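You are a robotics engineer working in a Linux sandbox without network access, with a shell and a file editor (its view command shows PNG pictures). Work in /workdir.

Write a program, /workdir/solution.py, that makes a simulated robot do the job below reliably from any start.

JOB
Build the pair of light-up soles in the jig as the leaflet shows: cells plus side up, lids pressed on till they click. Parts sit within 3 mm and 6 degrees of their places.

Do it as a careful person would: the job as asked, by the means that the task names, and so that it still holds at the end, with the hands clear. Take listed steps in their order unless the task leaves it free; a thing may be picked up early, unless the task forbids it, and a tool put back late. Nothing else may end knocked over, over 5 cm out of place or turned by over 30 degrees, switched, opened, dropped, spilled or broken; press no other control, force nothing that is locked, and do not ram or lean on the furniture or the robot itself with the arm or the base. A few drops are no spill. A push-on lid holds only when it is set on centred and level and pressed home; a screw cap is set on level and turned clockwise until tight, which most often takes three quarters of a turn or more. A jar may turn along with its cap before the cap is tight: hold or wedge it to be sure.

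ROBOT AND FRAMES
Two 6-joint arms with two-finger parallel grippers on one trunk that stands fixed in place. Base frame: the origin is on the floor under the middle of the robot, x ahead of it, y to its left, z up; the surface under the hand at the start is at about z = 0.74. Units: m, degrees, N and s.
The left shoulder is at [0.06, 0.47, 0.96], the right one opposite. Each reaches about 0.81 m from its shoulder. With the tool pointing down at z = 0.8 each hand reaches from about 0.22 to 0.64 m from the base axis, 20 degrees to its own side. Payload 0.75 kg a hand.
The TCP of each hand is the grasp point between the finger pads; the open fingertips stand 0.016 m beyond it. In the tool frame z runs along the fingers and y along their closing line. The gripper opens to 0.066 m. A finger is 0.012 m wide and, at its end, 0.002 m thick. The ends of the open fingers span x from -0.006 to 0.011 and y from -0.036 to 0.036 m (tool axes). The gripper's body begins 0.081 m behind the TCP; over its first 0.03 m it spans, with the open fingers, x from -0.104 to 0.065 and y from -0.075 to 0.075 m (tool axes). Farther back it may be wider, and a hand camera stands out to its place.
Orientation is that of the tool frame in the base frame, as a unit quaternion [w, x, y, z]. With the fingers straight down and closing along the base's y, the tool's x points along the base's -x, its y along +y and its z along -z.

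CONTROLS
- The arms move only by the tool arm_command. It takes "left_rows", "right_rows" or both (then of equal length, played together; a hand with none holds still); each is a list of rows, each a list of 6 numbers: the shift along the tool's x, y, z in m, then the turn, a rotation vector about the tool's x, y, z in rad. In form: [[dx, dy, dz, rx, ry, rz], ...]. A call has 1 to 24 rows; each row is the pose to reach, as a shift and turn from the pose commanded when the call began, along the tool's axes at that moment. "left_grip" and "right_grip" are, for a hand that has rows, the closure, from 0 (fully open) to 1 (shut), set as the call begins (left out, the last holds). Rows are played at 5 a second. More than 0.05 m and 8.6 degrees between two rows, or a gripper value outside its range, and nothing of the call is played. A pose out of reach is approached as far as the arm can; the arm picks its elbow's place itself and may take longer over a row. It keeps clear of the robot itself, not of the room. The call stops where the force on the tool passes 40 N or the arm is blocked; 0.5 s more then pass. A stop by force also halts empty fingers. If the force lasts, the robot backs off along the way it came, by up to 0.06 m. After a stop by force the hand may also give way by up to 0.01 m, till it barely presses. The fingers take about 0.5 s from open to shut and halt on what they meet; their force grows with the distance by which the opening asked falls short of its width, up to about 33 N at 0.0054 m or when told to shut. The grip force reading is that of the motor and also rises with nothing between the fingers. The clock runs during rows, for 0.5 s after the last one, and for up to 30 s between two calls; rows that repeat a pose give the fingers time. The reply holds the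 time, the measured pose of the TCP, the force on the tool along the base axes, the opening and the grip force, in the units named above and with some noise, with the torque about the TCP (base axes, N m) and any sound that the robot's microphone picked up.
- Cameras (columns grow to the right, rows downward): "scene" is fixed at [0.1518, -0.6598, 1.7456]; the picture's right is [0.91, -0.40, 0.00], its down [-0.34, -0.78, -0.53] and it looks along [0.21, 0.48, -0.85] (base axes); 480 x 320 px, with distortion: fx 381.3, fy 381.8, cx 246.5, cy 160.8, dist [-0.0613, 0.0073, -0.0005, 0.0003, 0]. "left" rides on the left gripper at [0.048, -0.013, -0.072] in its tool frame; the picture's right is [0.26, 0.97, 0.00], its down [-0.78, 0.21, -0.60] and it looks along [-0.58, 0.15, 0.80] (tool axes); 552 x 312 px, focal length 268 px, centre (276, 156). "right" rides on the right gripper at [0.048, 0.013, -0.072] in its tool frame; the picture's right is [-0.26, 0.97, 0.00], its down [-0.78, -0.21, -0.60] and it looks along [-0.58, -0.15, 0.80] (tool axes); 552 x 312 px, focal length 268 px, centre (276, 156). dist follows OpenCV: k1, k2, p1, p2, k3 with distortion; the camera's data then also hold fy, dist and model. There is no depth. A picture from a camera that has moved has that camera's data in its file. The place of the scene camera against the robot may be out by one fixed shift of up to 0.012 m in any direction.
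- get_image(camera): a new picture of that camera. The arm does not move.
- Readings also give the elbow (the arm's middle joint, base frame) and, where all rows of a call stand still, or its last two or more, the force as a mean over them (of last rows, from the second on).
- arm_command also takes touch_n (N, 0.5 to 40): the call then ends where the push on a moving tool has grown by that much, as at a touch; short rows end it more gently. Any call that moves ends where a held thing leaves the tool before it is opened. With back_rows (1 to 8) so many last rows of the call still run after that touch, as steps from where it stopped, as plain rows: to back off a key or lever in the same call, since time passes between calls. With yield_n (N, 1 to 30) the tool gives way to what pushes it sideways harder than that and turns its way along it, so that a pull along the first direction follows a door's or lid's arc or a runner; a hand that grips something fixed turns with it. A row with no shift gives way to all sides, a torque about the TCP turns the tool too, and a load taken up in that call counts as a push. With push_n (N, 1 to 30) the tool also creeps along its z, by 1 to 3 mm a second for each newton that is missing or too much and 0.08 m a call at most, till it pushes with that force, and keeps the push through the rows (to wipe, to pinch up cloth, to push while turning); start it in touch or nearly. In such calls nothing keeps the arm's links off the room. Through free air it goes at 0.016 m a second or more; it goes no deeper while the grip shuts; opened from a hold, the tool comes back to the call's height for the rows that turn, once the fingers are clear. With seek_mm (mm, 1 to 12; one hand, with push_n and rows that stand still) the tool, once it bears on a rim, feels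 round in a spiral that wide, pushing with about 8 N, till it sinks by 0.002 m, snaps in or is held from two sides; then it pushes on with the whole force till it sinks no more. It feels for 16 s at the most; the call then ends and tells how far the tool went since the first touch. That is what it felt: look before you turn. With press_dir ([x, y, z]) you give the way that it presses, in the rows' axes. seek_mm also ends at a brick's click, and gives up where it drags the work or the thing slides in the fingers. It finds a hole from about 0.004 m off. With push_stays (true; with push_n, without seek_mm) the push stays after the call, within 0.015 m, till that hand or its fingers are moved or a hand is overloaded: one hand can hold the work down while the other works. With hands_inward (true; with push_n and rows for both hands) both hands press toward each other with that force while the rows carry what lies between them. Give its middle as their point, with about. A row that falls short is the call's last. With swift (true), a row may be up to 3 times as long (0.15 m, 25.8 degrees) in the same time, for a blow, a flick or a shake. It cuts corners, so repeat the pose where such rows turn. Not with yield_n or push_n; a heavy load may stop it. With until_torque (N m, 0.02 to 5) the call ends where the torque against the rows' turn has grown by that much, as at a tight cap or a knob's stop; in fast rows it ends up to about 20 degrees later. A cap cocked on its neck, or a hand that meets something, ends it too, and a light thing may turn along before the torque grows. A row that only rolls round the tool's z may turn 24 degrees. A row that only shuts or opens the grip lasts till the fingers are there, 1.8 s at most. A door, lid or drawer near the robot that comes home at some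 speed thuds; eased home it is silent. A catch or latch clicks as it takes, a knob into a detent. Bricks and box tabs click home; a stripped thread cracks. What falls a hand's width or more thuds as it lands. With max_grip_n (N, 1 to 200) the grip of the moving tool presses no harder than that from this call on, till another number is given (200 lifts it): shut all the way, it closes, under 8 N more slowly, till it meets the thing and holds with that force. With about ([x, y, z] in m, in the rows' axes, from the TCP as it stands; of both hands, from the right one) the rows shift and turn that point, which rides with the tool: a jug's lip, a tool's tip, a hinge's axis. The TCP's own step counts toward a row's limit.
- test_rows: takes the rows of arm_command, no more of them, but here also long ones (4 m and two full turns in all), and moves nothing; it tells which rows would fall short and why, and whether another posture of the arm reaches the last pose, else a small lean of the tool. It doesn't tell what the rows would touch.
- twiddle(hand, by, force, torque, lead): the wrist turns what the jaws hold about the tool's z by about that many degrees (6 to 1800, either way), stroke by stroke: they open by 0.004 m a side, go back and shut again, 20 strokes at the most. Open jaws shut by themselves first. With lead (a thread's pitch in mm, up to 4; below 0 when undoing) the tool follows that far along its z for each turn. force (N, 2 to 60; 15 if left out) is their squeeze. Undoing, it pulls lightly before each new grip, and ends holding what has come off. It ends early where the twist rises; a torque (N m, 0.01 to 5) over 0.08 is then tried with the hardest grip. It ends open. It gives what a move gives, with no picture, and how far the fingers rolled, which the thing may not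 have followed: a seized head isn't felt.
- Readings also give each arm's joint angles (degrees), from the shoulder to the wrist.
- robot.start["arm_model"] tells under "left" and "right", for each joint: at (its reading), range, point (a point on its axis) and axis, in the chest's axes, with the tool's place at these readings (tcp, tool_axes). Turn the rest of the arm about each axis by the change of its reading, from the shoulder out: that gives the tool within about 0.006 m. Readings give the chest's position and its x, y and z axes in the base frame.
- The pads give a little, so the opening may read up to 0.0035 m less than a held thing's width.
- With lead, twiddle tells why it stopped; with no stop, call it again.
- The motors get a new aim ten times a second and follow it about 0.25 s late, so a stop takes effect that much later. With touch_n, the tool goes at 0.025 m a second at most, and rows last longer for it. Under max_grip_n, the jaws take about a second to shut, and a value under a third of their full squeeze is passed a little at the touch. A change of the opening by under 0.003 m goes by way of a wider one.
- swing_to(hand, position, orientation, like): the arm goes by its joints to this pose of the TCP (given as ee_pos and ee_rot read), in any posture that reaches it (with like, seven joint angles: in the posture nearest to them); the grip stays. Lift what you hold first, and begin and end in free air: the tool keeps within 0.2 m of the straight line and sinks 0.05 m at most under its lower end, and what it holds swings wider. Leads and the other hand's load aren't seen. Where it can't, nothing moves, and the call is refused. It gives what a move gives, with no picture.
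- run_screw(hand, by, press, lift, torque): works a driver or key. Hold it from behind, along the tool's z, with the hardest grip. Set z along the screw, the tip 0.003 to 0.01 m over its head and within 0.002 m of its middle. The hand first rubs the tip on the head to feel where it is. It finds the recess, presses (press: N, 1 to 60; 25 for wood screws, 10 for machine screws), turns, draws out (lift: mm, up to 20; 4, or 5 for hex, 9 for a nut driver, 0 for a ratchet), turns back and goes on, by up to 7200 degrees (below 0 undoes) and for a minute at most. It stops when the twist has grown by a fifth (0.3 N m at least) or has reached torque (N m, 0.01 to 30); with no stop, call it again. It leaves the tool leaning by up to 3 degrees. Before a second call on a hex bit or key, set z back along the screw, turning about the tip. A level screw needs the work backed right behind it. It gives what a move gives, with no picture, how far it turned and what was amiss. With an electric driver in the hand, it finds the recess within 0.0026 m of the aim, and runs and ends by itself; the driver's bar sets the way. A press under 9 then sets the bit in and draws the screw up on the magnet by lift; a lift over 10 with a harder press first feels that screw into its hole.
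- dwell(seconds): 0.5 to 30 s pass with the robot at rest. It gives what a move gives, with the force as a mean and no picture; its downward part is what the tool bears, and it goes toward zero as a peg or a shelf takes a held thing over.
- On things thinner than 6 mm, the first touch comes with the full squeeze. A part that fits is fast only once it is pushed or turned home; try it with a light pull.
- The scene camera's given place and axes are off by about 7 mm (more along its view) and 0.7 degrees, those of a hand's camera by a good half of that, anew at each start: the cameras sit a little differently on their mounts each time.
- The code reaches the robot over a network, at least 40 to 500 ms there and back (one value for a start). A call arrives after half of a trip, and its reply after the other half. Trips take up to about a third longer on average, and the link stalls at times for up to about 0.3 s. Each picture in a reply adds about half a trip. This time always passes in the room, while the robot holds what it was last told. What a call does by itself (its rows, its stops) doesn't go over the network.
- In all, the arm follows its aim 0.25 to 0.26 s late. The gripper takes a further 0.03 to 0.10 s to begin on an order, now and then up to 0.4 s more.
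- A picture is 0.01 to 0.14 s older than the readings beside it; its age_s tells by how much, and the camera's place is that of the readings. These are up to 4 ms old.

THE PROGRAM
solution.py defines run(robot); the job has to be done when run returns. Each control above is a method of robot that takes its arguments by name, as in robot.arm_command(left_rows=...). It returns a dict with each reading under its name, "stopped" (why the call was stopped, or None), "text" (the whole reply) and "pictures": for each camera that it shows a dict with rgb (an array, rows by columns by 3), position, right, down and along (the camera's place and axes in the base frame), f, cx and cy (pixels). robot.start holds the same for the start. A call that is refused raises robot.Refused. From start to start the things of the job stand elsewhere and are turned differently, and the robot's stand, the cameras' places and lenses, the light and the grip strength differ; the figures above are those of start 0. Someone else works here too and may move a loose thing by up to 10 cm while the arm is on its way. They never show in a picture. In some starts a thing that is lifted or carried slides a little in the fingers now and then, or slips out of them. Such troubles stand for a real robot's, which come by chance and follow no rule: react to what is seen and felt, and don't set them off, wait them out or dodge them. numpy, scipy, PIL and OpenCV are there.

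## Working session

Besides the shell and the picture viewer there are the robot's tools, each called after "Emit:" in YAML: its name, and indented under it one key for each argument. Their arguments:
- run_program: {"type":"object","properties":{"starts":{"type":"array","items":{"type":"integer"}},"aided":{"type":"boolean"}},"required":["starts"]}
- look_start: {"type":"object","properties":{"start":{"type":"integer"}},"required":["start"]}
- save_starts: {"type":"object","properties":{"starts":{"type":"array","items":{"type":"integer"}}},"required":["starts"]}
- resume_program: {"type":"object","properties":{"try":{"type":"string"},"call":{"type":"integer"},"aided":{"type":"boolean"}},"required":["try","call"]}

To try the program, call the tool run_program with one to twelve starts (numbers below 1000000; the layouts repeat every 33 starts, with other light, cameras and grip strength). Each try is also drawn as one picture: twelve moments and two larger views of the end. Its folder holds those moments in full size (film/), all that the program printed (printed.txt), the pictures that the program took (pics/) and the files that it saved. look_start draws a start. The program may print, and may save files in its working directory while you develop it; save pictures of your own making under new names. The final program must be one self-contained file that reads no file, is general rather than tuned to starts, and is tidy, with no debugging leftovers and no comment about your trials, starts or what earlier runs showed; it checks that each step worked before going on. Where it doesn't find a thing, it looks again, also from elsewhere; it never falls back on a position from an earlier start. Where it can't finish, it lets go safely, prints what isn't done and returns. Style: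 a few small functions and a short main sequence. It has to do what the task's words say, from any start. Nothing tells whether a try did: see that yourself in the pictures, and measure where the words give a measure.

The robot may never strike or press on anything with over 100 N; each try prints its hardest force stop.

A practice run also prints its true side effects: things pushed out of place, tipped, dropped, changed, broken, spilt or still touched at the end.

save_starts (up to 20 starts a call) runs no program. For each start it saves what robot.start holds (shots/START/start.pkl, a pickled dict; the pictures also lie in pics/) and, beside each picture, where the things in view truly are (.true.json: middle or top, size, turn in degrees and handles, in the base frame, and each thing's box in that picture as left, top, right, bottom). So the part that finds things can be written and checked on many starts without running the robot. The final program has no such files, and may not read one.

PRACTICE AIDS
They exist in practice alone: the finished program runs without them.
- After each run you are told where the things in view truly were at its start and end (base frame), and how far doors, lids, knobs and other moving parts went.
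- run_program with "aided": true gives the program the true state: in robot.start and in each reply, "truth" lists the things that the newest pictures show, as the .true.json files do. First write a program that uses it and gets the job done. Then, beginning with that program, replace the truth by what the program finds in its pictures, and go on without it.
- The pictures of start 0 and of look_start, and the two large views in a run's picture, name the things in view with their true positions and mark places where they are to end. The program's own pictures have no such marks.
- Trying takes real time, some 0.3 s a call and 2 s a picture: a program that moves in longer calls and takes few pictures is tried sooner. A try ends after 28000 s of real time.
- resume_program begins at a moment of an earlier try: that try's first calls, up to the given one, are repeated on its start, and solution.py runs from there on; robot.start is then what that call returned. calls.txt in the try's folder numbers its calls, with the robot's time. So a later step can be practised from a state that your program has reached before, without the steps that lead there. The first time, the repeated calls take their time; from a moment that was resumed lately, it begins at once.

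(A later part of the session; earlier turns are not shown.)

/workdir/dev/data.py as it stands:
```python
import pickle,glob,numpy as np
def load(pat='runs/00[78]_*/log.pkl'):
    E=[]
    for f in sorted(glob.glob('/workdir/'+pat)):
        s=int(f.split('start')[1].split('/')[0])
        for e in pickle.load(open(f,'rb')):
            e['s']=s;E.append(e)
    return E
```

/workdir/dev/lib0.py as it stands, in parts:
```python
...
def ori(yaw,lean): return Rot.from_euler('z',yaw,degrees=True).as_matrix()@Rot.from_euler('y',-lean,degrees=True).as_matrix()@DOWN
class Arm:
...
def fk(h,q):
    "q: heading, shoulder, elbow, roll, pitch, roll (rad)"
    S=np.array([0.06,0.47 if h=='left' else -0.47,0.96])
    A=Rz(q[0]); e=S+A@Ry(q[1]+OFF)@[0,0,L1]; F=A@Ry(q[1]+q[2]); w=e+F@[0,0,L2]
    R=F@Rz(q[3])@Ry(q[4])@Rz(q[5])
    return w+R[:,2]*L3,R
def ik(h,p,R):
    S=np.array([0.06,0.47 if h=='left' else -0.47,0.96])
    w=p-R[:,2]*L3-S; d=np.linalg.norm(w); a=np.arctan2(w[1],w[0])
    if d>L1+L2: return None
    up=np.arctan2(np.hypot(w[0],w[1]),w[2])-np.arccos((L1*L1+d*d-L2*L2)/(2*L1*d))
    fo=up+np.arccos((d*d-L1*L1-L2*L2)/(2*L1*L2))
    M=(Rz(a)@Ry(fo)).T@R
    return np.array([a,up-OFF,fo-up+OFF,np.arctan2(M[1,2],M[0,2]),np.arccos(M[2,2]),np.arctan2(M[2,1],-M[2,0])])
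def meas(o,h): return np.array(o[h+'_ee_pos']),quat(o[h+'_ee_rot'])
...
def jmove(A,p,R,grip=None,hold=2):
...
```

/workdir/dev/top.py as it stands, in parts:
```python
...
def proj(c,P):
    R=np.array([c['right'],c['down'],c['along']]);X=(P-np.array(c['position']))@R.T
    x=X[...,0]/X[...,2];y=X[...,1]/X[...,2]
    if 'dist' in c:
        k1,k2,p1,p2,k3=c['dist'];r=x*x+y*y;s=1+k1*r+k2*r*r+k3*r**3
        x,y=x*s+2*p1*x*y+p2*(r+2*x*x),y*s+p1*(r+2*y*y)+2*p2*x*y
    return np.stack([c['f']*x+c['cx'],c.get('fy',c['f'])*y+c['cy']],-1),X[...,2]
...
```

View /workdir/v/a.png

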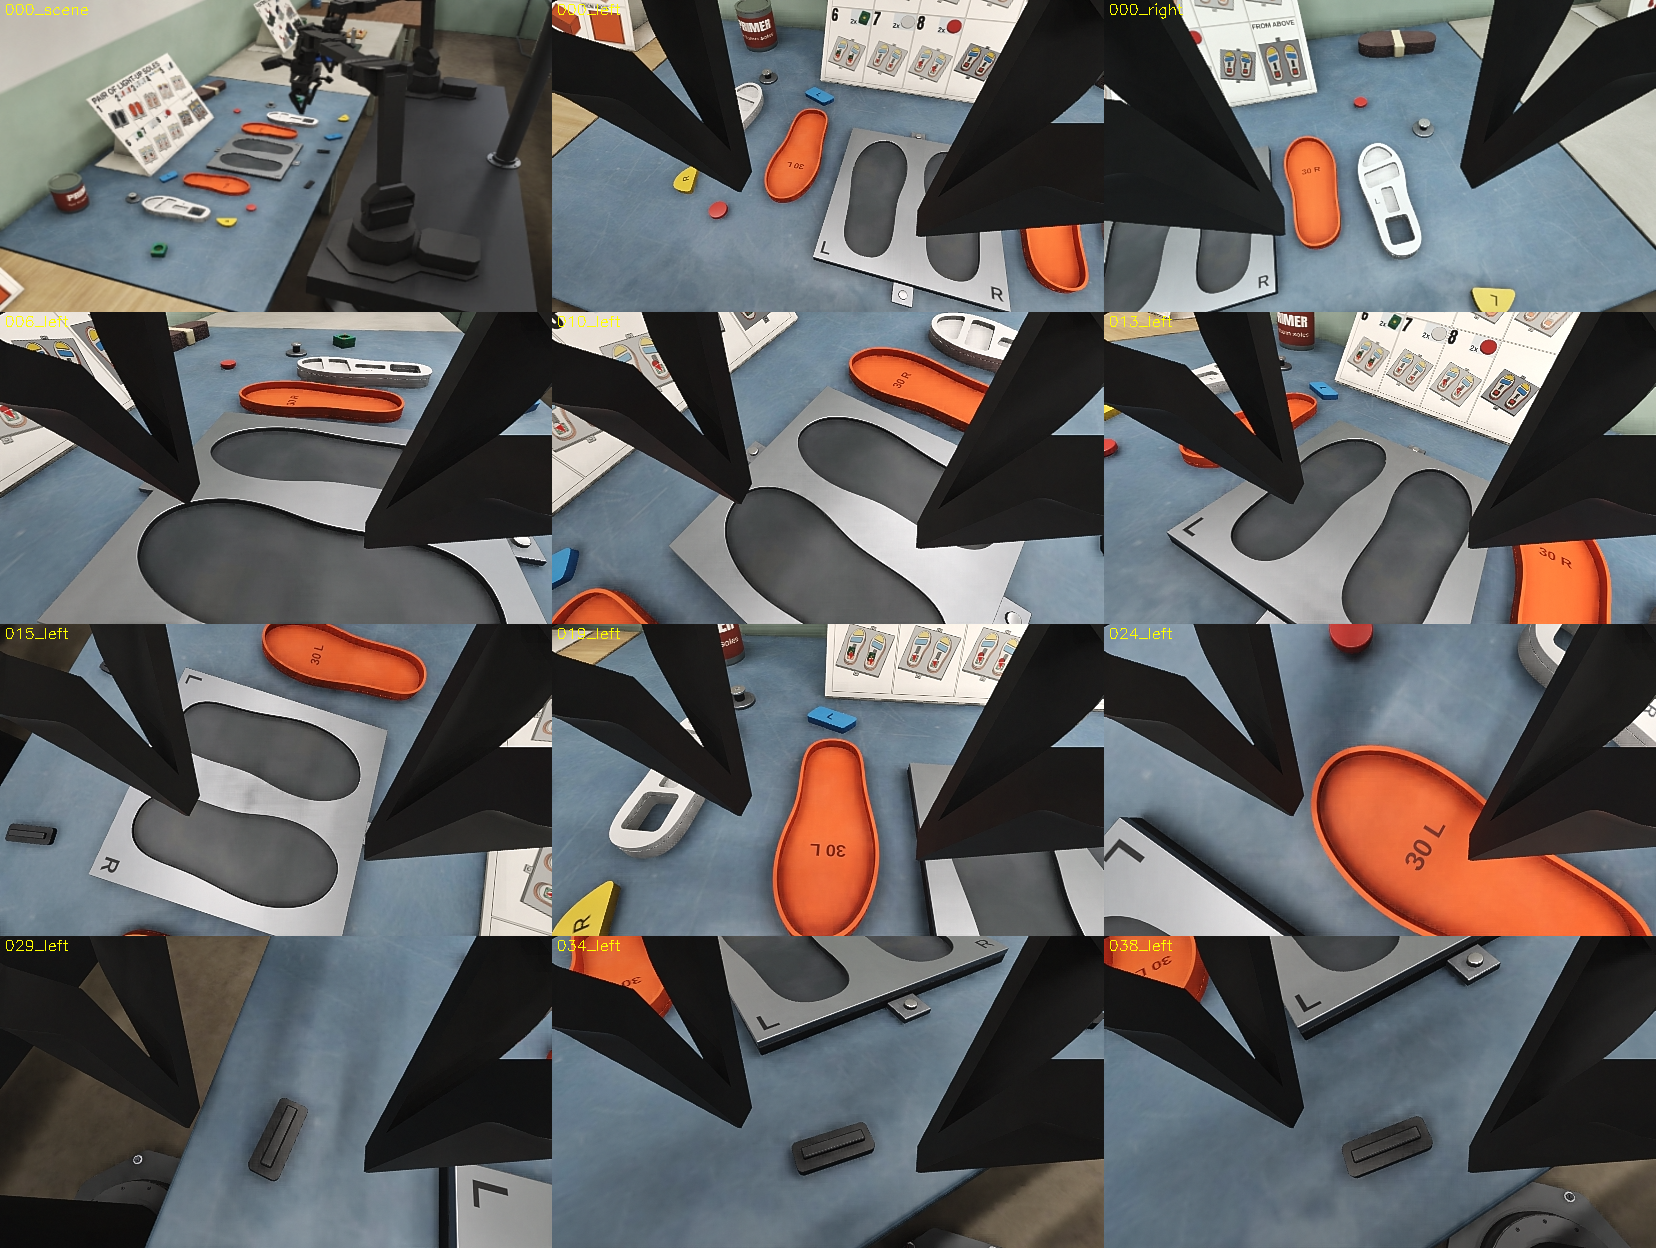

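```bash
cd /workdir; cat dev/rect.py dev/crops.py; python3 - <<'E'
import sys;sys.path.insert(0,'dev')
from data import *;from top import proj
import cv2
E=load();ims=[]
for e in E:
    if e['s'] in(12,6) and e['name']!='jig' and 'sole' not in e['name']:
        c=e['pic'];T=[t for t in e['truth'] if t['name']==e['name']]
        if not T: continue
        uv=min((proj(c,np.array(t['centre']))[0] for t in T),key=lambda u:np.hypot(*(u-[276,130])))
        im=cv2.getRectSubPix(c['rgb'],(130,130),tuple(map(float,uv)))[::-1,::-1,::-1]
        ims.append(cv2.resize(im,(200,200),interpolation=cv2.INTER_CUBIC))
ims=ims[:48]
while len(ims)%8: ims.append(ims[0]*0)
cv2.imwrite('v/a.png',np.vstack([np.hstack(ims[i:i+8]) for i in range(0,len(ims),8)]))
E
```

```text
import sys;sys.path.insert(0,'dev')
from data import *;from top import proj;import cv2
E=load()
def rect(e,c,yaw,z,w,h,res):
    xs=np.arange(-w/2,w/2,res)+res/2;ys=-(np.arange(-h/2,h/2,res)+res/2)
    X,Y=np.meshgrid(xs,ys);a=np.radians(yaw)
    P=np.stack([c[0]+X*np.cos(a)-Y*np.sin(a),c[1]+X*np.sin(a)+Y*np.cos(a),X*0+z],-1)
    uv,d=proj(e['pic'],P);uv-=0.5
    return cv2.remap(e['pic']['rgb'],uv[...,0].astype('f'),uv[...,1].astype('f'),cv2.INTER_CUBIC)[...,::-1].copy()
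if __name__=='__main__':
  rows=[]
  for name in ('outsole','midsole'):
    c=[(e['pic']['along'][2],i) for i,e in enumerate(E) if name in e['name'] and e['pic']['position'][2]>0.91]
    ims=[]
    for _,i in sorted(c)[:8]:
        e=E[i];t=[t for t in e['truth'] if t['name']==e['name']][0]
        im=rect(e,t['centre'],t['yaw'],t['foot_top_z'][1],0.11,0.24,0.0005)
        cv2.putText(im,str(i),(3,15),0,0.6,(0,255,255),2);ims.append(im)
    rows.append(np.hstack(ims))
  cv2.imwrite('v/a.png',np.vstack(rows))
import pickle,glob,cv2,numpy as np,sys
sys.path.insert(0,'dev')
from top import proj
rows={}
for f in sorted(glob.glob('runs/008_*/log.pkl')):
    for e in pickle.load(open(f,'rb')):
        n=e['name'].replace('left ','').replace('right ','')
        if n in('jig','outsole','midsole'):continue
        im=e['pic']['rgb'][::-1,::-1,::-1]
        rows.setdefault(n,[]).append(cv2.resize(im[120:280,196:356],None,fx=1.5,fy=1.5,interpolation=cv2.INTER_CUBIC))
print({k:len(v) for k,v in rows.items()})
cv2.imwrite('v/a.png',np.vstack([np.hstack((v[::2]+v)[:8]) for k,v in rows.items() if len(v)>5]))
```

View /workdir/v/a.png

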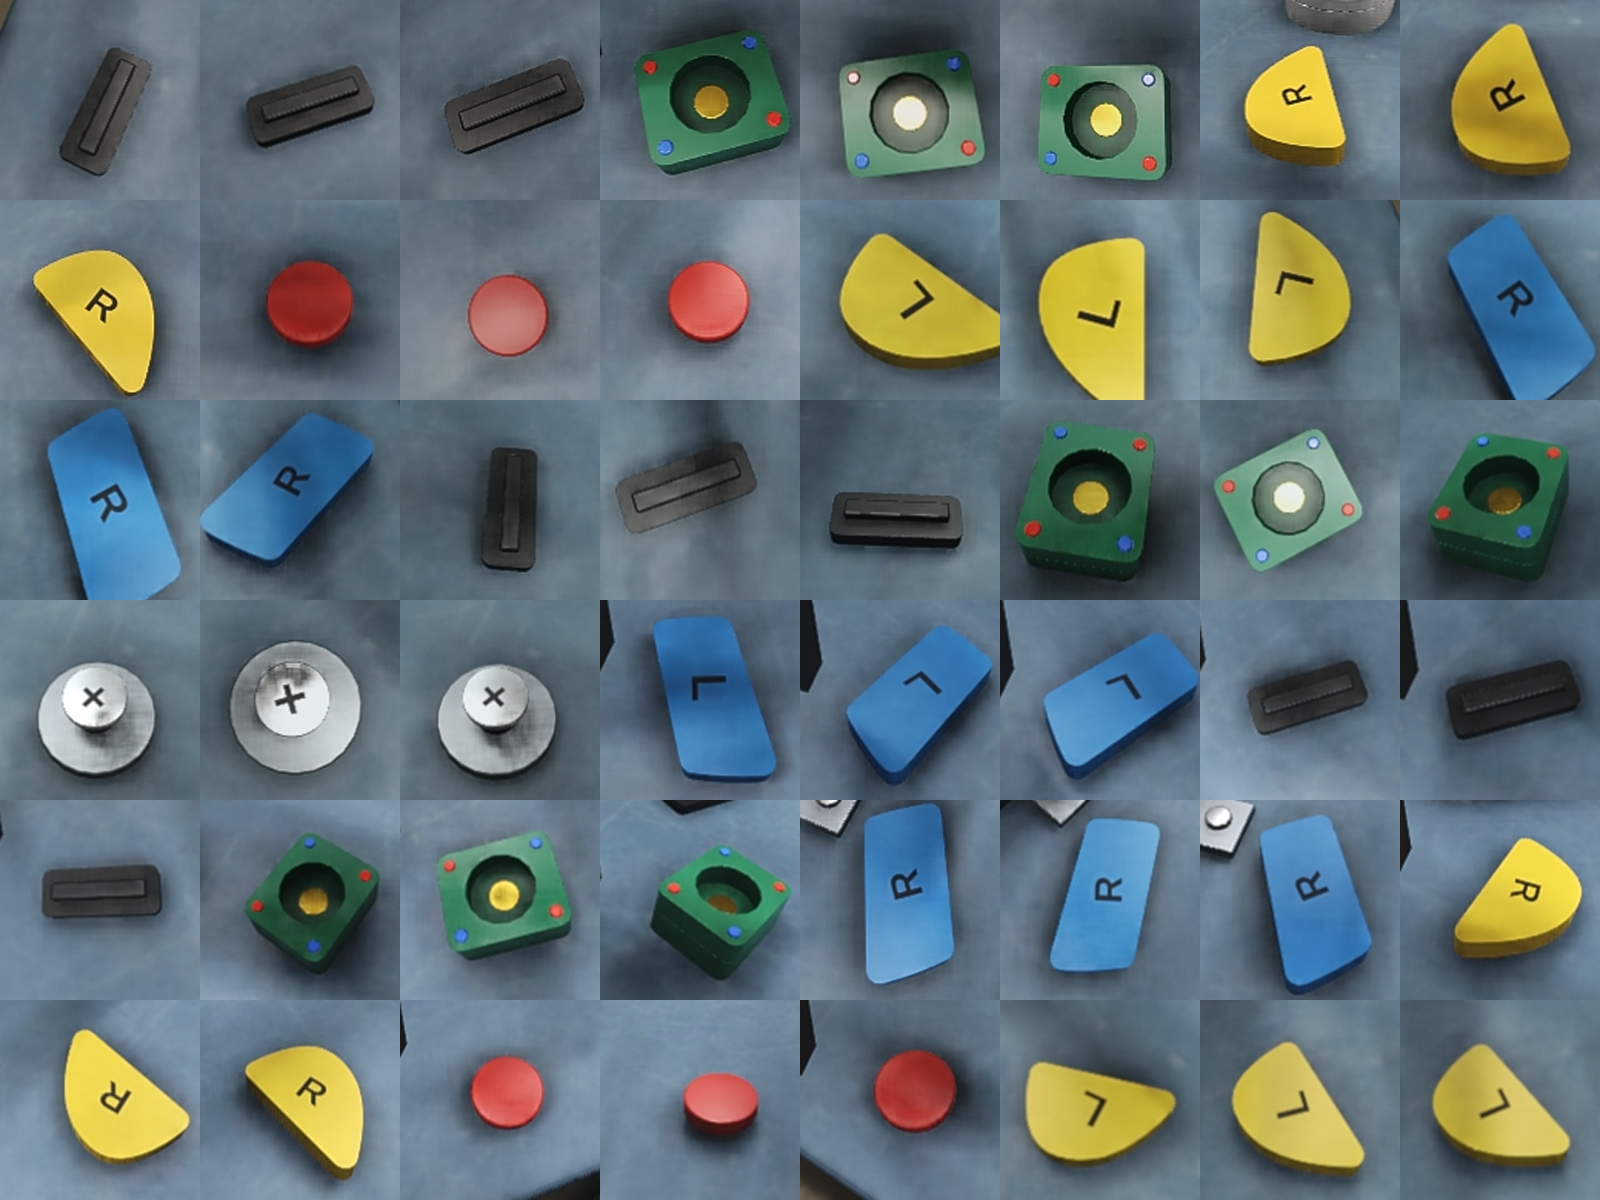

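```bash
cd /workdir; python3 - <<'E'
import sys;sys.path.insert(0,'dev')
from data import *
E=load();e=E[100]
print({k:v for k,v in e['pic'].items() if k!='rgb'});print({k:v for k,v in e['o'].items() if k.startswith(e['h'])})
d=pickle.load(open('shots/0/start.pkl','rb'));print(d['arm_model']['left'])
print(e['truth'][0])
E
cat > solution.py <<'E'
import sys; sys.path.insert(0,'/workdir/dev')
from lib0 import *
import pickle
def run(robot):
    s=int(os.getcwd().split('start')[-1]);rng=np.random.default_rng(s)
    arms={h:Arm(robot,h) for h in ('left','right')};log=[];fin=[]
    for h,A in arms.items():
        sg=1 if h=='left' else -1
        jmove(A,[0.33,0.42*sg,0.9],ori(0,0))
    for g in (0,0.25,0.45,0.7,0.85,1):
        o=robot.arm_command(left_rows=[[0]*6]*4,right_rows=[[0]*6]*4,left_grip=g,right_grip=g)
        for h in arms:
            im=robot.get_image(camera=h);fin.append(dict(h=h,g=g,w=im[h+'_gripper_width'],pic=im['pictures'][h]))
    pickle.dump(fin,open('fin.pkl','wb'))
    for h,A in arms.items():
        sg=1 if h=='left' else -1
        for p,R in (([0.4,0.05*sg,0.86],ori(0,15)),([0.5,0.03*sg,0.86],ori(-40*sg,28)),([0.4,0.3*sg,0.86],ori(30,0))):
            p=np.array(p);o=jmove(A,p+[0,0,0.04],R);o=jmove(A,p,R)
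            for mode,tp in (('a',p),('a',p-[0,0,.004]),('a',p-[0,0,.008]),('hold',p-[0,0,.008])):
                qt=ik(h,tp,R)
                for k in range(5):
                    qm=ik(h,*meas(o,h));qc=ik(h,A.p,A.R)
                    if mode=='a': qc=qc+(qt-qm)*0.8
                    o=jmove(A,*fk(h,qc),hold=1)
                    log.append((h,mode,k,qt,qc,ik(h,*meas(o,h)),(meas(o,h)[0]-tp)*1000,o['time']))
            jmove(A,p+[0,0,0.05],R)
        jmove(A,[0.3,0.45*sg,1.0],ori(0,0))
    pickle.dump(log,open('servo.pkl','wb'))
E
```

```text
{'position': array([ 0.3573, -0.1202,  0.8625]), 'right': array([-0.1544,  0.9859,  0.0648]), 'down': array([0.6626, 0.0546, 0.7469]), 'along': array([ 0.7328,  0.1583, -0.6617]), 'f': 267.7, 'cx': 276.0, 'cy': 156.0, 'age_s': 0.119}
{'right_ee_pos': [0.4198, -0.1066, 0.8024], 'right_ee_rot': [0.105, -0.201, 0.974, 0.027], 'right_wrist_force': [-9.0, -10.0, 3.3], 'right_mean force': [-8.73, -9.28, 2.85], 'right_wrist_torque': [-0.25, 0.25, -0.07], 'right_gripper_width': 0.0659, 'right_grasp_force': 0.1, 'right_joint angles': [47.0, 36.0, 0.0, 88.7, -6.2, 44.0, 27.6], 'right_elbow': [0.2126, -0.3058, 1.1657], "right joints allow a turn about the tool's z of": [140.0, -200.0]}
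{'at': [55.19, 31.74, 0.0, 53.5, -0.03, 95.88, 54.86], 'range': [[-175.0, 175.0], [-104.0, 70.0], [0.0, 0.0], [2.0, 178.0], [-175.0, 175.0], [-105.0, 126.0], [-175.0, 175.0]], 'point': [[0.06, 0.47, -0.048], [0.06, 0.47, 0.0], [0.06, 0.47, 0.0], [0.179, 0.2989, 0.2238], [0.2928, 0.1352, 0.2404], [0.3497, 0.0534, 0.2487], [0.3486, 0.0551, 0.144]], 'axis': [[0.0, 0.0, -1.0], [0.821, 0.5709, 0.0], [0.0, 0.0, 0.0], [0.821, 0.5709, 0.0], [-0.5689, 0.8182, -0.0831], [0.821, 0.5709, 0.0005], [0.0106, -0.0162, 0.9998]], 'slides': [False, False, False, False, False, False, False], 'tcp': [0.3476, 0.0566, 0.049], 'tool_axes': [[-0.9999, 0.0047, 0.0099], [0.0049, 0.9999, 0.0161], [-0.0098, 0.0162, -0.9998]]}
{'name': 'left outsole', 'centre': [0.532, 0.261, 0.747], 'size': [0.078, 0.194, 0.014], 'yaw': 92.0, 'tilt': 0, 'foot_top_z': [0.74, 0.754]}
```

Emit:
run_program:
  starts: [0,1,2,3,4,5,8,9]
  aided: true

```text
start 0: the program crashed; ended at 8 s after 4 calls; force stops 0; side effects: none; picture: runs/009_start0/film.png
truly, at the start (base frame, m): left outsole middle [0.465, 0.182, 0.747], turned -90.0 degrees; left midsole middle [0.501, -0.494, 0.749], turned -65.0 degrees; left ball cushion middle [0.269, 0.222, 0.744], turned -178.0 degrees; left toe cushion middle [0.273, -0.359, 0.744], turned 76.0 degrees; shank middle [0.317, 0.162, 0.744], turned 167.0 degrees; heel light middle [0.594, 0.402, 0.748], turned -67.0 degrees; coin cell middle [0.404, 0.41, 0.758], turned -89.0 degrees; right outsole middle [0.402, -0.23, 0.747], turned 101.0 degrees; right midsole middle [0.511, 0.298, 0.749], turned -84.0 degrees; right ball cushion middle [0.253, -0.224, 0.744], turned 128.0 degrees; right toe cushion middle [0.195, 0.112, 0.744], turned -46.0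 degrees; shank middle [0.196, -0.287, 0.744], turned 109.0 degrees; heel light middle [0.363, -0.333, 0.748], turned -26.0 degrees; coin cell middle [0.568, -0.368, 0.758], turned -127.0 degrees; cell lid middle [0.279, 0.414, 0.745], turned -20.0 degrees; cell lid middle [0.571, -0.095, 0.745], turned -63.0 degrees
truly, at the end (base frame, m): left outsole middle [0.465, 0.182, 0.747], turned -90.0 degrees; left midsole middle [0.501, -0.494, 0.749], turned -65.0 degrees; left ball cushion middle [0.269, 0.222, 0.744], turned -178.0 degrees; left toe cushion middle [0.273, -0.359, 0.744], turned 76.0 degrees; shank middle [0.317, 0.162, 0.744], turned 167.0 degrees; heel light middle [0.594, 0.402, 0.748], turned -67.0 degrees; coin cell middle [0.404, 0.41, 0.758], turned -89.0 degrees; right outsole middle [0.402, -0.23, 0.747], turned 101.0 degrees; right midsole middle [0.511, 0.298, 0.749], turned -84.0 degrees; right ball cushion middle [0.253, -0.224, 0.744], turned 128.0 degrees; right toe cushion middle [0.195, 0.112, 0.744], turned -46.0 degrees; heel light middle [0.363, -0.333, 0.748], turned -26.0 degrees; coin cell middle [0.568, -0.368, 0.758], turned -127.0 degrees; cell lid middle [0.279, 0.414, 0.745], turned -20.0 degrees; cell lid middle [0.571, -0.095, 0.745], turned -63.0 degrees; cell rest middle [0.404, 0.41, 0.748], turned -89.0 degrees
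Traceback (most recent call last):
  File "solution.py", line 13, in run
    im=robot.get_image(camera=h);fin.append(dict(h=h,g=g,w=im[h+'_gripper_width'],pic=im['pictures'][h]))
                                                           ~~^^^^^^^^^^^^^^^^^^^^
KeyError: 'left_gripper_width'

start 1: the program crashed; ended at 7 s after 4 calls; force stops 0; side effects: none; picture: runs/009_start1/film.png
truly, at the start (base frame, m): left outsole middle [0.41, 0.323, 0.747], turned -90.0 degrees; left midsole middle [0.463, -0.187, 0.749], turned -90.0 degrees; left ball cushion middle [0.511, 0.461, 0.744], turned -90.0 degrees; left toe cushion middle [0.257, -0.081, 0.744], turned -85.0 degrees; shank middle [0.372, 0.441, 0.744], turned 162.0 degrees; heel light middle [0.341, 0.502, 0.748], turned 100.0 degrees; coin cell middle [0.668, 0.472, 0.758], turned -70.0 degrees; right outsole middle [0.425, -0.049, 0.747], turned -93.0 degrees; right midsole middle [0.629, 0.57, 0.749], turned 77.0 degrees; right ball cushion middle [0.365, -0.311, 0.744], turned -150.0 degrees; right toe cushion middle [0.256, 0.055, 0.744], turned 157.0 degrees; shank middle [0.53, -0.297, 0.744], turned -68.0 degrees; heel light middle [0.266, -0.141, 0.748], turned 79.0 degrees; coin cell middle [0.61, -0.288, 0.758], turned -85.0 degrees; cell lid middle [0.267, 0.484, 0.745], turned -72.0 degrees; cell lid middle [0.615, -0.209, 0.745], turned -169.0 degrees
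truly, at the end (base frame, m): left outsole middle [0.41, 0.323, 0.747], turned -90.0 degrees; left midsole middle [0.463, -0.187, 0.749], turned -90.0 degrees; left ball cushion middle [0.511, 0.461, 0.744], turned -90.0 degrees; left toe cushion middle [0.257, -0.081, 0.744], turned -85.0 degrees; shank middle [0.372, 0.441, 0.744], turned 162.0 degrees; heel light middle [0.341, 0.502, 0.748], turned 100.0 degrees; coin cell middle [0.668, 0.472, 0.758], turned -70.0 degrees; right outsole middle [0.425, -0.049, 0.747], turned -93.0 degrees; right midsole middle [0.629, 0.57, 0.749], turned 77.0 degrees; right ball cushion middle [0.365, -0.311, 0.744], turned -150.0 degrees; right toe cushion middle [0.256, 0.055, 0.744], turned 157.0 degrees; shank middle [0.53, -0.297, 0.744], turned -68.0 degrees; heel light middle [0.266, -0.141, 0.748], turned 79.0 degrees; coin cell middle [0.61, -0.288, 0.758], turned -85.0 degrees; cell lid middle [0.267, 0.484, 0.745], turned -72.0 degrees; cell lid middle [0.615, -0.209, 0.745], turned -169.0 degrees
Traceback (most recent call last):
  File "solution.py", line 13, in run
    im=robot.get_image(camera=h);fin.append(dict(h=h,g=g,w=im[h+'_gripper_width'],pic=im['pictures'][h]))
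                                                           ~~^^^^^^^^^^^^^^^^^^^^
KeyError: 'left_gripper_width'

start 2: the program crashed; ended at 7 s after 4 calls; force stops 0; side effects: none; picture: runs/009_start2/film.png
truly, at the start (base frame, m): left outsole middle [0.442, 0.12, 0.747], turned -91.0 degrees; left midsole middle [0.398, -0.587, 0.749], turned -82.0 degrees; left ball cushion middle [0.249, -0.003, 0.744], turned 1.0 degrees; left toe cushion middle [0.598, -0.256, 0.744], turned 119.0 degrees; shank middle [0.376, 0.393, 0.744], turned 90.0 degrees; heel light middle [0.458, 0.416, 0.748], turned 57.0 degrees; coin cell middle [0.556, 0.334, 0.758], turned -103.0 degrees; right outsole middle [0.362, -0.355, 0.747], turned 178.0 degrees; right midsole middle [0.471, 0.222, 0.749], turned -88.0 degrees; right ball cushion middle [0.264, -0.169, 0.744], turned 67.0 degrees; right toe cushion middle [0.384, 0.317, 0.744], turned -176.0 degrees; shank middle [0.256, -0.293, 0.744], turned 0.0 degrees; heel light middle [0.703, -0.34, 0.748], turned -37.0 degrees; cell lid middle [0.267, 0.146, 0.745], turned 160.0 degrees; cell lid middle [0.49, -0.339, 0.745], turned 171.0 degrees; cell rest middle [0.526, -0.428, 0.748], turned -93.0 degrees
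truly, at the end (base frame, m): left outsole middle [0.442, 0.12, 0.747], turned -91.0 degrees; left midsole middle [0.398, -0.587, 0.749], turned -82.0 degrees; left toe cushion middle [0.598, -0.256, 0.744], turned 119.0 degrees; shank middle [0.376, 0.393, 0.744], turned 90.0 degrees; heel light middle [0.458, 0.416, 0.748], turned 57.0 degrees; coin cell middle [0.556, 0.334, 0.758], turned -103.0 degrees; right outsole middle [0.362, -0.355, 0.747], turned 178.0 degrees; right midsole middle [0.471, 0.222, 0.749], turned -88.0 degrees; right ball cushion middle [0.264, -0.169, 0.744], turned 67.0 degrees; right toe cushion middle [0.384, 0.317, 0.744], turned -176.0 degrees; shank middle [0.256, -0.293, 0.744], turned 0.0 degrees; heel light middle [0.703, -0.34, 0.748], turned -37.0 degrees; coin cell middle [0.526, -0.428, 0.758], turned -93.0 degrees; cell lid middle [0.267, 0.146, 0.745], turned 160.0 degrees; cell lid middle [0.49, -0.339, 0.745], turned 171.0 degrees; cell rest middle [0.526, -0.428, 0.748], turned -93.0 degrees
Traceback (most recent call last):
  File "solution.py", line 13, in run
    im=robot.get_image(camera=h);fin.append(dict(h=h,g=g,w=im[h+'_gripper_width'],pic=im['pictures'][h]))
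                                                           ~~^^^^^^^^^^^^^^^^^^^^
KeyError: 'left_gripper_width'

start 3: the program crashed; ended at 7 s after 4 calls; force stops 0; side effects: none; picture: runs/009_start3/film.png
truly, at the start (base frame, m): left outsole middle [0.41, 0.457, 0.747], turned -10.0 degrees; left midsole middle [0.491, -0.137, 0.749], turned 84.0 degrees; left ball cushion middle [0.719, 0.276, 0.744], turned -178.0 degrees; left toe cushion middle [0.554, -0.26, 0.744], turned 161.0 degrees; shank middle [0.473, 0.616, 0.744], turned -106.0 degrees; heel light middle [0.733, 0.402, 0.748], turned -19.0 degrees; coin cell middle [0.546, 0.525, 0.758], turned -96.0 degrees; right outsole middle [0.584, 0.006, 0.747], turned 93.0 degrees; right midsole middle [0.581, 0.406, 0.749], turned -82.0 degrees; right ball cushion middle [0.401, -0.013, 0.744], turned 178.0 degrees; right toe cushion middle [0.352, 0.236, 0.744], turned -52.0 degrees; shank middle [0.573, -0.324, 0.744], turned -151.0 degrees; heel light middle [0.356, -0.124, 0.748], turned -89.0 degrees; coin cell middle [0.689, -0.173, 0.758], turned -55.0 degrees; cell lid middle [0.65, 0.543, 0.745], turned 83.0 degrees; cell lid middle [0.486, -0.28, 0.745], turned 145.0 degrees
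truly, at the end (base frame, m): left outsole middle [0.41, 0.457, 0.747], turned -10.0 degrees; left midsole middle [0.491, -0.137, 0.749], turned 84.0 degrees; left ball cushion middle [0.719, 0.276, 0.744], turned -178.0 degrees; left toe cushion middle [0.554, -0.26, 0.744], turned 161.0 degrees; shank middle [0.473, 0.616, 0.744], turned -106.0 degrees; heel light middle [0.733, 0.402, 0.748], turned -19.0 degrees; coin cell middle [0.546, 0.525, 0.758], turned -96.0 degrees; right outsole middle [0.584, 0.006, 0.747], turned 93.0 degrees; right midsole middle [0.581, 0.406, 0.749], turned -82.0 degrees; right ball cushion middle [0.401, -0.013, 0.744], turned 178.0 degrees; right toe cushion middle [0.352, 0.236, 0.744], turned -52.0 degrees; shank middle [0.573, -0.324, 0.744], turned -151.0 degrees; heel light middle [0.356, -0.124, 0.748], turned -89.0 degrees; cell lid middle [0.65, 0.543, 0.745], turned 83.0 degrees; cell lid middle [0.486, -0.28, 0.745], turned 145.0 degrees; cell rest middle [0.546, 0.525, 0.748], turned -96.0 degrees
Traceback (most recent call last):
  File "solution.py", line 13, in run
    im=robot.get_image(camera=h);fin.append(dict(h=h,g=g,w=im[h+'_gripper_width'],pic=im['pictures'][h]))
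                                                           ~~^^^^^^^^^^^^^^^^^^^^
KeyError: 'left_gripper_width'

start 4: the program crashed; ended at 7 s after 4 calls; force stops 0; side effects: none; picture: runs/009_start4/film.png
truly, at the start (base frame, m): left outsole middle [0.563, 0.115, 0.747], turned -93.0 degrees; left midsole middle [0.406, -0.519, 0.749], turned -82.0 degrees; left ball cushion middle [0.306, 0.206, 0.744], turned -83.0 degrees; left toe cushion middle [0.597, -0.305, 0.744], turned -118.0 degrees; shank middle [0.28, -0.015, 0.744], turned -26.0 degrees; heel light middle [0.372, 0.277, 0.748], turned -178.0 degrees; coin cell middle [0.646, 0.316, 0.758], turned -93.0 degrees; right outsole middle [0.45, -0.359, 0.747], turned -77.0 degrees; right midsole middle [0.51, 0.261, 0.749], turned -63.0 degrees; right ball cushion middle [0.614, -0.115, 0.744], turned 9.0 degrees; right toe cushion middle [0.389, 0.093, 0.744], turned -169.0 degrees; shank middle [0.622, -0.49, 0.744], turned -15.0 degrees; heel light middle [0.289, -0.285, 0.748], turned -81.0 degrees; cell lid middle [0.317, 0.363, 0.745], turned -105.0 degrees; cell lid middle [0.661, -0.416, 0.745], turned 80.0 degrees; cell rest middle [0.563, -0.47, 0.748], turned -65.0 degrees
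truly, at the end (base frame, m): left outsole middle [0.563, 0.115, 0.747], turned -93.0 degrees; left midsole middle [0.406, -0.519, 0.749], turned -82.0 degrees; left ball cushion middle [0.306, 0.206, 0.744], turned -83.0 degrees; left toe cushion middle [0.597, -0.305, 0.744], turned -118.0 degrees; shank middle [0.28, -0.015, 0.744], turned -26.0 degrees; heel light middle [0.372, 0.277, 0.748], turned -178.0 degrees; coin cell middle [0.646, 0.316, 0.758], turned -93.0 degrees; right outsole middle [0.45, -0.359, 0.747], turned -77.0 degrees; right midsole middle [0.51, 0.261, 0.749], turned -63.0 degrees; right ball cushion middle [0.614, -0.115, 0.744], turned 9.0 degrees; shank middle [0.622, -0.49, 0.744], turned -15.0 degrees; heel light middle [0.289, -0.285, 0.748], turned -81.0 degrees; coin cell middle [0.563, -0.47, 0.758], turned -65.0 degrees; cell lid middle [0.317, 0.363, 0.745], turned -105.0 degrees; cell lid middle [0.661, -0.416, 0.745], turned 80.0 degrees; cell rest middle [0.563, -0.47, 0.748], turned -65.0 degrees
Traceback (most recent call last):
  File "solution.py", line 13, in run
    im=robot.get_image(camera=h);fin.append(dict(h=h,g=g,w=im[h+'_gripper_width'],pic=im['pictures'][h]))
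                                                           ~~^^^^^^^^^^^^^^^^^^^^
KeyError: 'left_gripper_width'

start 5: the program crashed; ended at 7 s after 4 calls; force stops 0; side effects: none; picture: runs/009_start5/film.png
truly, at the start (base frame, m): left outsole middle [0.62, 0.103, 0.747], turned 179.0 degrees; left midsole middle [0.377, -0.106, 0.749], turned 121.0 degrees; left ball cushion middle [0.376, 0.416, 0.744], turned 87.0 degrees; left toe cushion middle [0.233, 0.047, 0.744], turned 20.0 degrees; shank middle [0.264, 0.328, 0.744], turned -30.0 degrees; heel light middle [0.31, 0.461, 0.748], turned -111.0 degrees; coin cell middle [0.522, 0.451, 0.758], turned -110.0 degrees; right outsole middle [0.284, -0.318, 0.747], turned 164.0 degrees; right midsole middle [0.63, 0.477, 0.749], turned 13.0 degrees; right ball cushion middle [0.535, -0.083, 0.744], turned 48.0 degrees; right toe cushion middle [0.532, 0.284, 0.744], turned 154.0 degrees; shank middle [0.536, -0.143, 0.744], turned 92.0 degrees; heel light middle [0.451, -0.257, 0.748], turned 12.0 degrees; coin cell middle [0.573, -0.213, 0.758], turned -93.0 degrees; cell lid middle [0.339, 0.523, 0.745], turned -41.0 degrees; cell lid middle [0.543, -0.013, 0.745], turned -150.0 degrees
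truly, at the end (base frame, m): left outsole middle [0.62, 0.103, 0.747], turned 179.0 degrees; left midsole middle [0.377, -0.106, 0.749], turned 121.0 degrees; left ball cushion middle [0.376, 0.416, 0.744], turned 87.0 degrees; left toe cushion middle [0.233, 0.047, 0.744], turned 20.0 degrees; heel light middle [0.31, 0.461, 0.748], turned -111.0 degrees; coin cell middle [0.522, 0.451, 0.758], turned -110.0 degrees; right outsole middle [0.284, -0.318, 0.747], turned 164.0 degrees; right midsole middle [0.63, 0.477, 0.749], turned 13.0 degrees; right ball cushion middle [0.535, -0.083, 0.744], turned 48.0 degrees; right toe cushion middle [0.532, 0.284, 0.744], turned 154.0 degrees; shank middle [0.536, -0.143, 0.744], turned 92.0 degrees; heel light middle [0.451, -0.257, 0.748], turned 12.0 degrees; cell lid middle [0.339, 0.523, 0.745], turned -41.0 degrees; cell lid middle [0.543, -0.013, 0.745], turned -150.0 degrees; cell rest middle [0.522, 0.451, 0.748], turned -110.0 degrees; cell rest middle [0.573, -0.213, 0.748], turned -93.0 degrees
Traceback (most recent call last):
  File "solution.py", line 13, in run
    im=robot.get_image(camera=h);fin.append(dict(h=h,g=g,w=im[h+'_gripper_width'],pic=im['pictures'][h]))
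                                                           ~~^^^^^^^^^^^^^^^^^^^^
KeyError: 'left_gripper_width'

start 8: the program crashed; ended at 6 s after 4 calls; force stops 0; side effects: none; picture: runs/009_start8/film.png
truly, at the start (base frame, m): left outsole middle [0.468, 0.252, 0.747], turned -89.0 degrees; left midsole middle [0.335, -0.351, 0.749], turned 20.0 degrees; left toe cushion middle [0.297, 0.048, 0.744], turned -117.0 degrees; shank middle [0.67, 0.404, 0.744], turned 3.0 degrees; heel light middle [0.68, 0.181, 0.748], turned -17.0 degrees; coin cell middle [0.622, 0.373, 0.758], turned -89.0 degrees; right outsole middle [0.602, -0.147, 0.747], turned -86.0 degrees; right midsole middle [0.482, 0.423, 0.749], turned -174.0 degrees; right ball cushion middle [0.36, -0.123, 0.744], turned 2.0 degrees; right toe cushion middle [0.699, 0.463, 0.744], turned 15.0 degrees; shank middle [0.29, -0.108, 0.744], turned 54.0 degrees; heel light middle [0.46, -0.198, 0.748], turned 112.0 degrees; coin cell middle [0.673, -0.26, 0.758], turned -83.0 degrees; cell lid middle [0.665, 0.075, 0.745], turned 11.0 degrees; cell lid middle [0.452, -0.111, 0.745], turned 136.0 degrees; cell rest middle [0.622, 0.373, 0.748], turned -89.0 degrees
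truly, at the end (base frame, m): left outsole middle [0.468, 0.252, 0.747], turned -89.0 degrees; left midsole middle [0.335, -0.351, 0.749], turned 20.0 degrees; left ball cushion middle [0.298, 0.232, 0.744], turned -170.0 degrees; left toe cushion middle [0.297, 0.048, 0.744], turned -117.0 degrees; shank middle [0.67, 0.404, 0.744], turned 3.0 degrees; heel light middle [0.68, 0.181, 0.748], turned -17.0 degrees; coin cell middle [0.622, 0.373, 0.758], turned -89.0 degrees; right outsole middle [0.602, -0.147, 0.747], turned -86.0 degrees; right midsole middle [0.482, 0.423, 0.749], turned -174.0 degrees; right toe cushion middle [0.699, 0.463, 0.744], turned 15.0 degrees; shank middle [0.29, -0.108, 0.744], turned 54.0 degrees; heel light middle [0.46, -0.198, 0.748], turned 112.0 degrees; coin cell middle [0.673, -0.26, 0.758], turned -83.0 degrees; cell lid middle [0.665, 0.075, 0.745], turned 11.0 degrees; cell lid middle [0.452, -0.111, 0.745], turned 136.0 degrees; cell rest middle [0.622, 0.373, 0.748], turned -89.0 degrees
Traceback (most recent call last):
  File "solution.py", line 13, in run
    im=robot.get_image(camera=h);fin.append(dict(h=h,g=g,w=im[h+'_gripper_width'],pic=im['pictures'][h]))
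                                                           ~~^^^^^^^^^^^^^^^^^^^^
KeyError: 'left_gripper_width'

start 9: the program crashed; ended at 7 s after 4 calls; force stops 0; side effects: none; picture: runs/009_start9/film.png
truly, at the start (base frame, m): left outsole middle [0.349, 0.237, 0.747], turned -70.0 degrees; left midsole middle [0.508, -0.3, 0.749], turned -79.0 degrees; left ball cushion middle [0.319, -0.165, 0.744], turned -24.0 degrees; left toe cushion middle [0.263, -0.074, 0.744], turned 44.0 degrees; shank middle [0.5, 0.349, 0.744], turned 141.0 degrees; heel light middle [0.359, 0.496, 0.748], turned -155.0 degrees; coin cell middle [0.511, 0.436, 0.758], turned -97.0 degrees; right outsole middle [0.529, -0.152, 0.747], turned -100.0 degrees; right midsole middle [0.708, 0.301, 0.749], turned 93.0 degrees; right ball cushion middle [0.266, 0.02, 0.744], turned 2.0 degrees; right toe cushion middle [0.543, 0.277, 0.744], turned 166.0 degrees; shank middle [0.596, -0.394, 0.744], turned -163.0 degrees; heel light middle [0.361, -0.275, 0.748], turned -108.0 degrees; coin cell middle [0.652, -0.326, 0.758], turned -81.0 degrees; cell lid middle [0.427, 0.522, 0.745], turned -13.0 degrees; cell lid middle [0.238, -0.229, 0.745], turned -53.0 degrees
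truly, at the end (base frame, m): left outsole middle [0.349, 0.237, 0.747], turned -70.0 degrees; left midsole middle [0.508, -0.3, 0.749], turned -79.0 degrees; left ball cushion middle [0.319, -0.165, 0.744], turned -24.0 degrees; left toe cushion middle [0.263, -0.074, 0.744], turned 44.0 degrees; shank middle [0.5, 0.349, 0.744], turned 141.0 degrees; heel light middle [0.359, 0.496, 0.748], turned -155.0 degrees; coin cell middle [0.511, 0.436, 0.758], turned -97.0 degrees; right outsole middle [0.529, -0.152, 0.747], turned -100.0 degrees; right midsole middle [0.708, 0.301, 0.749], turned 93.0 degrees; right ball cushion middle [0.266, 0.02, 0.744], turned 2.0 degrees; right toe cushion middle [0.543, 0.277, 0.744], turned 166.0 degrees; shank middle [0.596, -0.394, 0.744], turned -163.0 degrees; heel light middle [0.361, -0.275, 0.748], turned -108.0 degrees; coin cell middle [0.652, -0.326, 0.758], turned -81.0 degrees; cell lid middle [0.427, 0.522, 0.745], turned -13.0 degrees; cell lid middle [0.238, -0.229, 0.745], turned -53.0 degrees
Traceback (most recent call last):
  File "solution.py", line 13, in run
    im=robot.get_image(camera=h);fin.append(dict(h=h,g=g,w=im[h+'_gripper_width'],pic=im['pictures'][h]))
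                                                           ~~^^^^^^^^^^^^^^^^^^^^
KeyError: 'left_gripper_width'
```

```bash
cd /workdir; sed -i "s/w=im\[h+'_gripper_width'\]/w=o[h+'_gripper_width']/" solution.py; rm -rf runs/009_*
```

```text
(no output)
```

Emit:
run_program:
  starts: [0,1,3]
  aided: true

```text
start 0: the program ran to its end; ended at 208 s after 160 calls; force stops 0; side effects: none; picture: runs/010_start0/film.png
truly, at the start (base frame, m): left outsole middle [0.465, 0.182, 0.747], turned -90.0 degrees; left midsole middle [0.501, -0.494, 0.749], turned -65.0 degrees; left ball cushion middle [0.269, 0.222, 0.744], turned -178.0 degrees; left toe cushion middle [0.273, -0.359, 0.744], turned 76.0 degrees; shank middle [0.317, 0.162, 0.744], turned 167.0 degrees; heel light middle [0.594, 0.402, 0.748], turned -67.0 degrees; coin cell middle [0.404, 0.41, 0.758], turned -89.0 degrees; right outsole middle [0.402, -0.23, 0.747], turned 101.0 degrees; right midsole middle [0.511, 0.298, 0.749], turned -84.0 degrees; right ball cushion middle [0.253, -0.224, 0.744], turned 128.0 degrees; right toe cushion middle [0.195, 0.112, 0.744], turned -46.0 degrees; shank middle [0.196, -0.287, 0.744], turned 109.0 degrees; heel light middle [0.363, -0.333, 0.748], turned -26.0 degrees; coin cell middle [0.568, -0.368, 0.758], turned -127.0 degrees; cell lid middle [0.279, 0.414, 0.745], turned -20.0 degrees; cell lid middle [0.571, -0.095, 0.745], turned -63.0 degrees
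truly, at the end (base frame, m): left outsole middle [0.465, 0.182, 0.747], turned -90.0 degrees; left midsole middle [0.501, -0.494, 0.749], turned -65.0 degrees; left ball cushion middle [0.269, 0.222, 0.744], turned -178.0 degrees; left toe cushion middle [0.273, -0.359, 0.744], turned 76.0 degrees; shank middle [0.317, 0.162, 0.744], turned 167.0 degrees; heel light middle [0.594, 0.402, 0.748], turned -67.0 degrees; coin cell middle [0.404, 0.41, 0.758], turned -89.0 degrees; right outsole middle [0.402, -0.23, 0.747], turned 101.0 degrees; right midsole middle [0.511, 0.298, 0.749], turned -84.0 degrees; right ball cushion middle [0.253, -0.224, 0.744], turned 128.0 degrees; right toe cushion middle [0.195, 0.112, 0.744], turned -46.0 degrees; heel light middle [0.363, -0.333, 0.748], turned -26.0 degrees; coin cell middle [0.568, -0.368, 0.758], turned -127.0 degrees; cell lid middle [0.279, 0.414, 0.745], turned -20.0 degrees; cell lid middle [0.571, -0.095, 0.745], turned -63.0 degrees; cell rest middle [0.404, 0.41, 0.748], turned -89.0 degrees

start 1: the program ran to its end; ended at 175 s after 160 calls; force stops 0; side effects: none; picture: runs/010_start1/film.png
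truly, at the start (base frame, m): left outsole middle [0.41, 0.323, 0.747], turned -90.0 degrees; left midsole middle [0.463, -0.187, 0.749], turned -90.0 degrees; left ball cushion middle [0.511, 0.461, 0.744], turned -90.0 degrees; left toe cushion middle [0.257, -0.081, 0.744], turned -85.0 degrees; shank middle [0.372, 0.441, 0.744], turned 162.0 degrees; heel light middle [0.341, 0.502, 0.748], turned 100.0 degrees; coin cell middle [0.668, 0.472, 0.758], turned -70.0 degrees; right outsole middle [0.425, -0.049, 0.747], turned -93.0 degrees; right midsole middle [0.629, 0.57, 0.749], turned 77.0 degrees; right ball cushion middle [0.365, -0.311, 0.744], turned -150.0 degrees; right toe cushion middle [0.256, 0.055, 0.744], turned 157.0 degrees; shank middle [0.53, -0.297, 0.744], turned -68.0 degrees; heel light middle [0.266, -0.141, 0.748], turned 79.0 degrees; coin cell middle [0.61, -0.288, 0.758], turned -85.0 degrees; cell lid middle [0.267, 0.484, 0.745], turned -72.0 degrees; cell lid middle [0.615, -0.209, 0.745], turned -169.0 degrees
truly, at the end (base frame, m): left outsole middle [0.41, 0.323, 0.747], turned -90.0 degrees; left midsole middle [0.463, -0.187, 0.749], turned -90.0 degrees; left ball cushion middle [0.511, 0.461, 0.744], turned -90.0 degrees; left toe cushion middle [0.257, -0.081, 0.744], turned -85.0 degrees; shank middle [0.372, 0.441, 0.744], turned 162.0 degrees; heel light middle [0.341, 0.502, 0.748], turned 100.0 degrees; coin cell middle [0.668, 0.472, 0.758], turned -70.0 degrees; right outsole middle [0.425, -0.049, 0.747], turned -93.0 degrees; right midsole middle [0.629, 0.57, 0.749], turned 77.0 degrees; right ball cushion middle [0.365, -0.311, 0.744], turned -150.0 degrees; right toe cushion middle [0.256, 0.055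, 0.744], turned 157.0 degrees; shank middle [0.53, -0.297, 0.744], turned -68.0 degrees; heel light middle [0.266, -0.141, 0.748], turned 79.0 degrees; coin cell middle [0.61, -0.288, 0.758], turned -85.0 degrees; cell lid middle [0.267, 0.484, 0.745], turned -72.0 degrees; cell lid middle [0.615, -0.209, 0.745], turned -169.0 degrees

start 3: the program ran to its end; ended at 178 s after 160 calls; force stops 0; side effects: none; picture: runs/010_start3/film.png
truly, at the start (base frame, m): left outsole middle [0.41, 0.457, 0.747], turned -10.0 degrees; left midsole middle [0.491, -0.137, 0.749], turned 84.0 degrees; left ball cushion middle [0.719, 0.276, 0.744], turned -178.0 degrees; left toe cushion middle [0.554, -0.26, 0.744], turned 161.0 degrees; shank middle [0.473, 0.616, 0.744], turned -106.0 degrees; heel light middle [0.733, 0.402, 0.748], turned -19.0 degrees; coin cell middle [0.546, 0.525, 0.758], turned -96.0 degrees; right outsole middle [0.584, 0.006, 0.747], turned 93.0 degrees; right midsole middle [0.581, 0.406, 0.749], turned -82.0 degrees; right ball cushion middle [0.401, -0.013, 0.744], turned 178.0 degrees; right toe cushion middle [0.352, 0.236, 0.744], turned -52.0 degrees; shank middle [0.573, -0.324, 0.744], turned -151.0 degrees; heel light middle [0.356, -0.124, 0.748], turned -89.0 degrees; coin cell middle [0.689, -0.173, 0.758], turned -55.0 degrees; cell lid middle [0.65, 0.543, 0.745], turned 83.0 degrees; cell lid middle [0.486, -0.28, 0.745], turned 145.0 degrees
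truly, at the end (base frame, m): left outsole middle [0.41, 0.457, 0.747], turned -10.0 degrees; left midsole middle [0.491, -0.137, 0.749], turned 84.0 degrees; left ball cushion middle [0.719, 0.276, 0.744], turned -178.0 degrees; left toe cushion middle [0.554, -0.26, 0.744], turned 161.0 degrees; shank middle [0.473, 0.616, 0.744], turned -106.0 degrees; heel light middle [0.733, 0.402, 0.748], turned -19.0 degrees; coin cell middle [0.546, 0.525, 0.758], turned -96.0 degrees; right outsole middle [0.584, 0.006, 0.747], turned 93.0 degrees; right midsole middle [0.581, 0.406, 0.749], turned -82.0 degrees; right toe cushion middle [0.352, 0.236, 0.744], turned -52.0 degrees; heel light middle [0.356, -0.124, 0.748], turned -89.0 degrees; coin cell middle [0.689, -0.173, 0.758], turned -55.0 degrees; cell lid middle [0.65, 0.543, 0.745], turned 83.0 degrees; cell lid middle [0.486, -0.28, 0.745], turned 145.0 degrees; cell rest middle [0.546, 0.525, 0.748], turned -96.0 degrees
```

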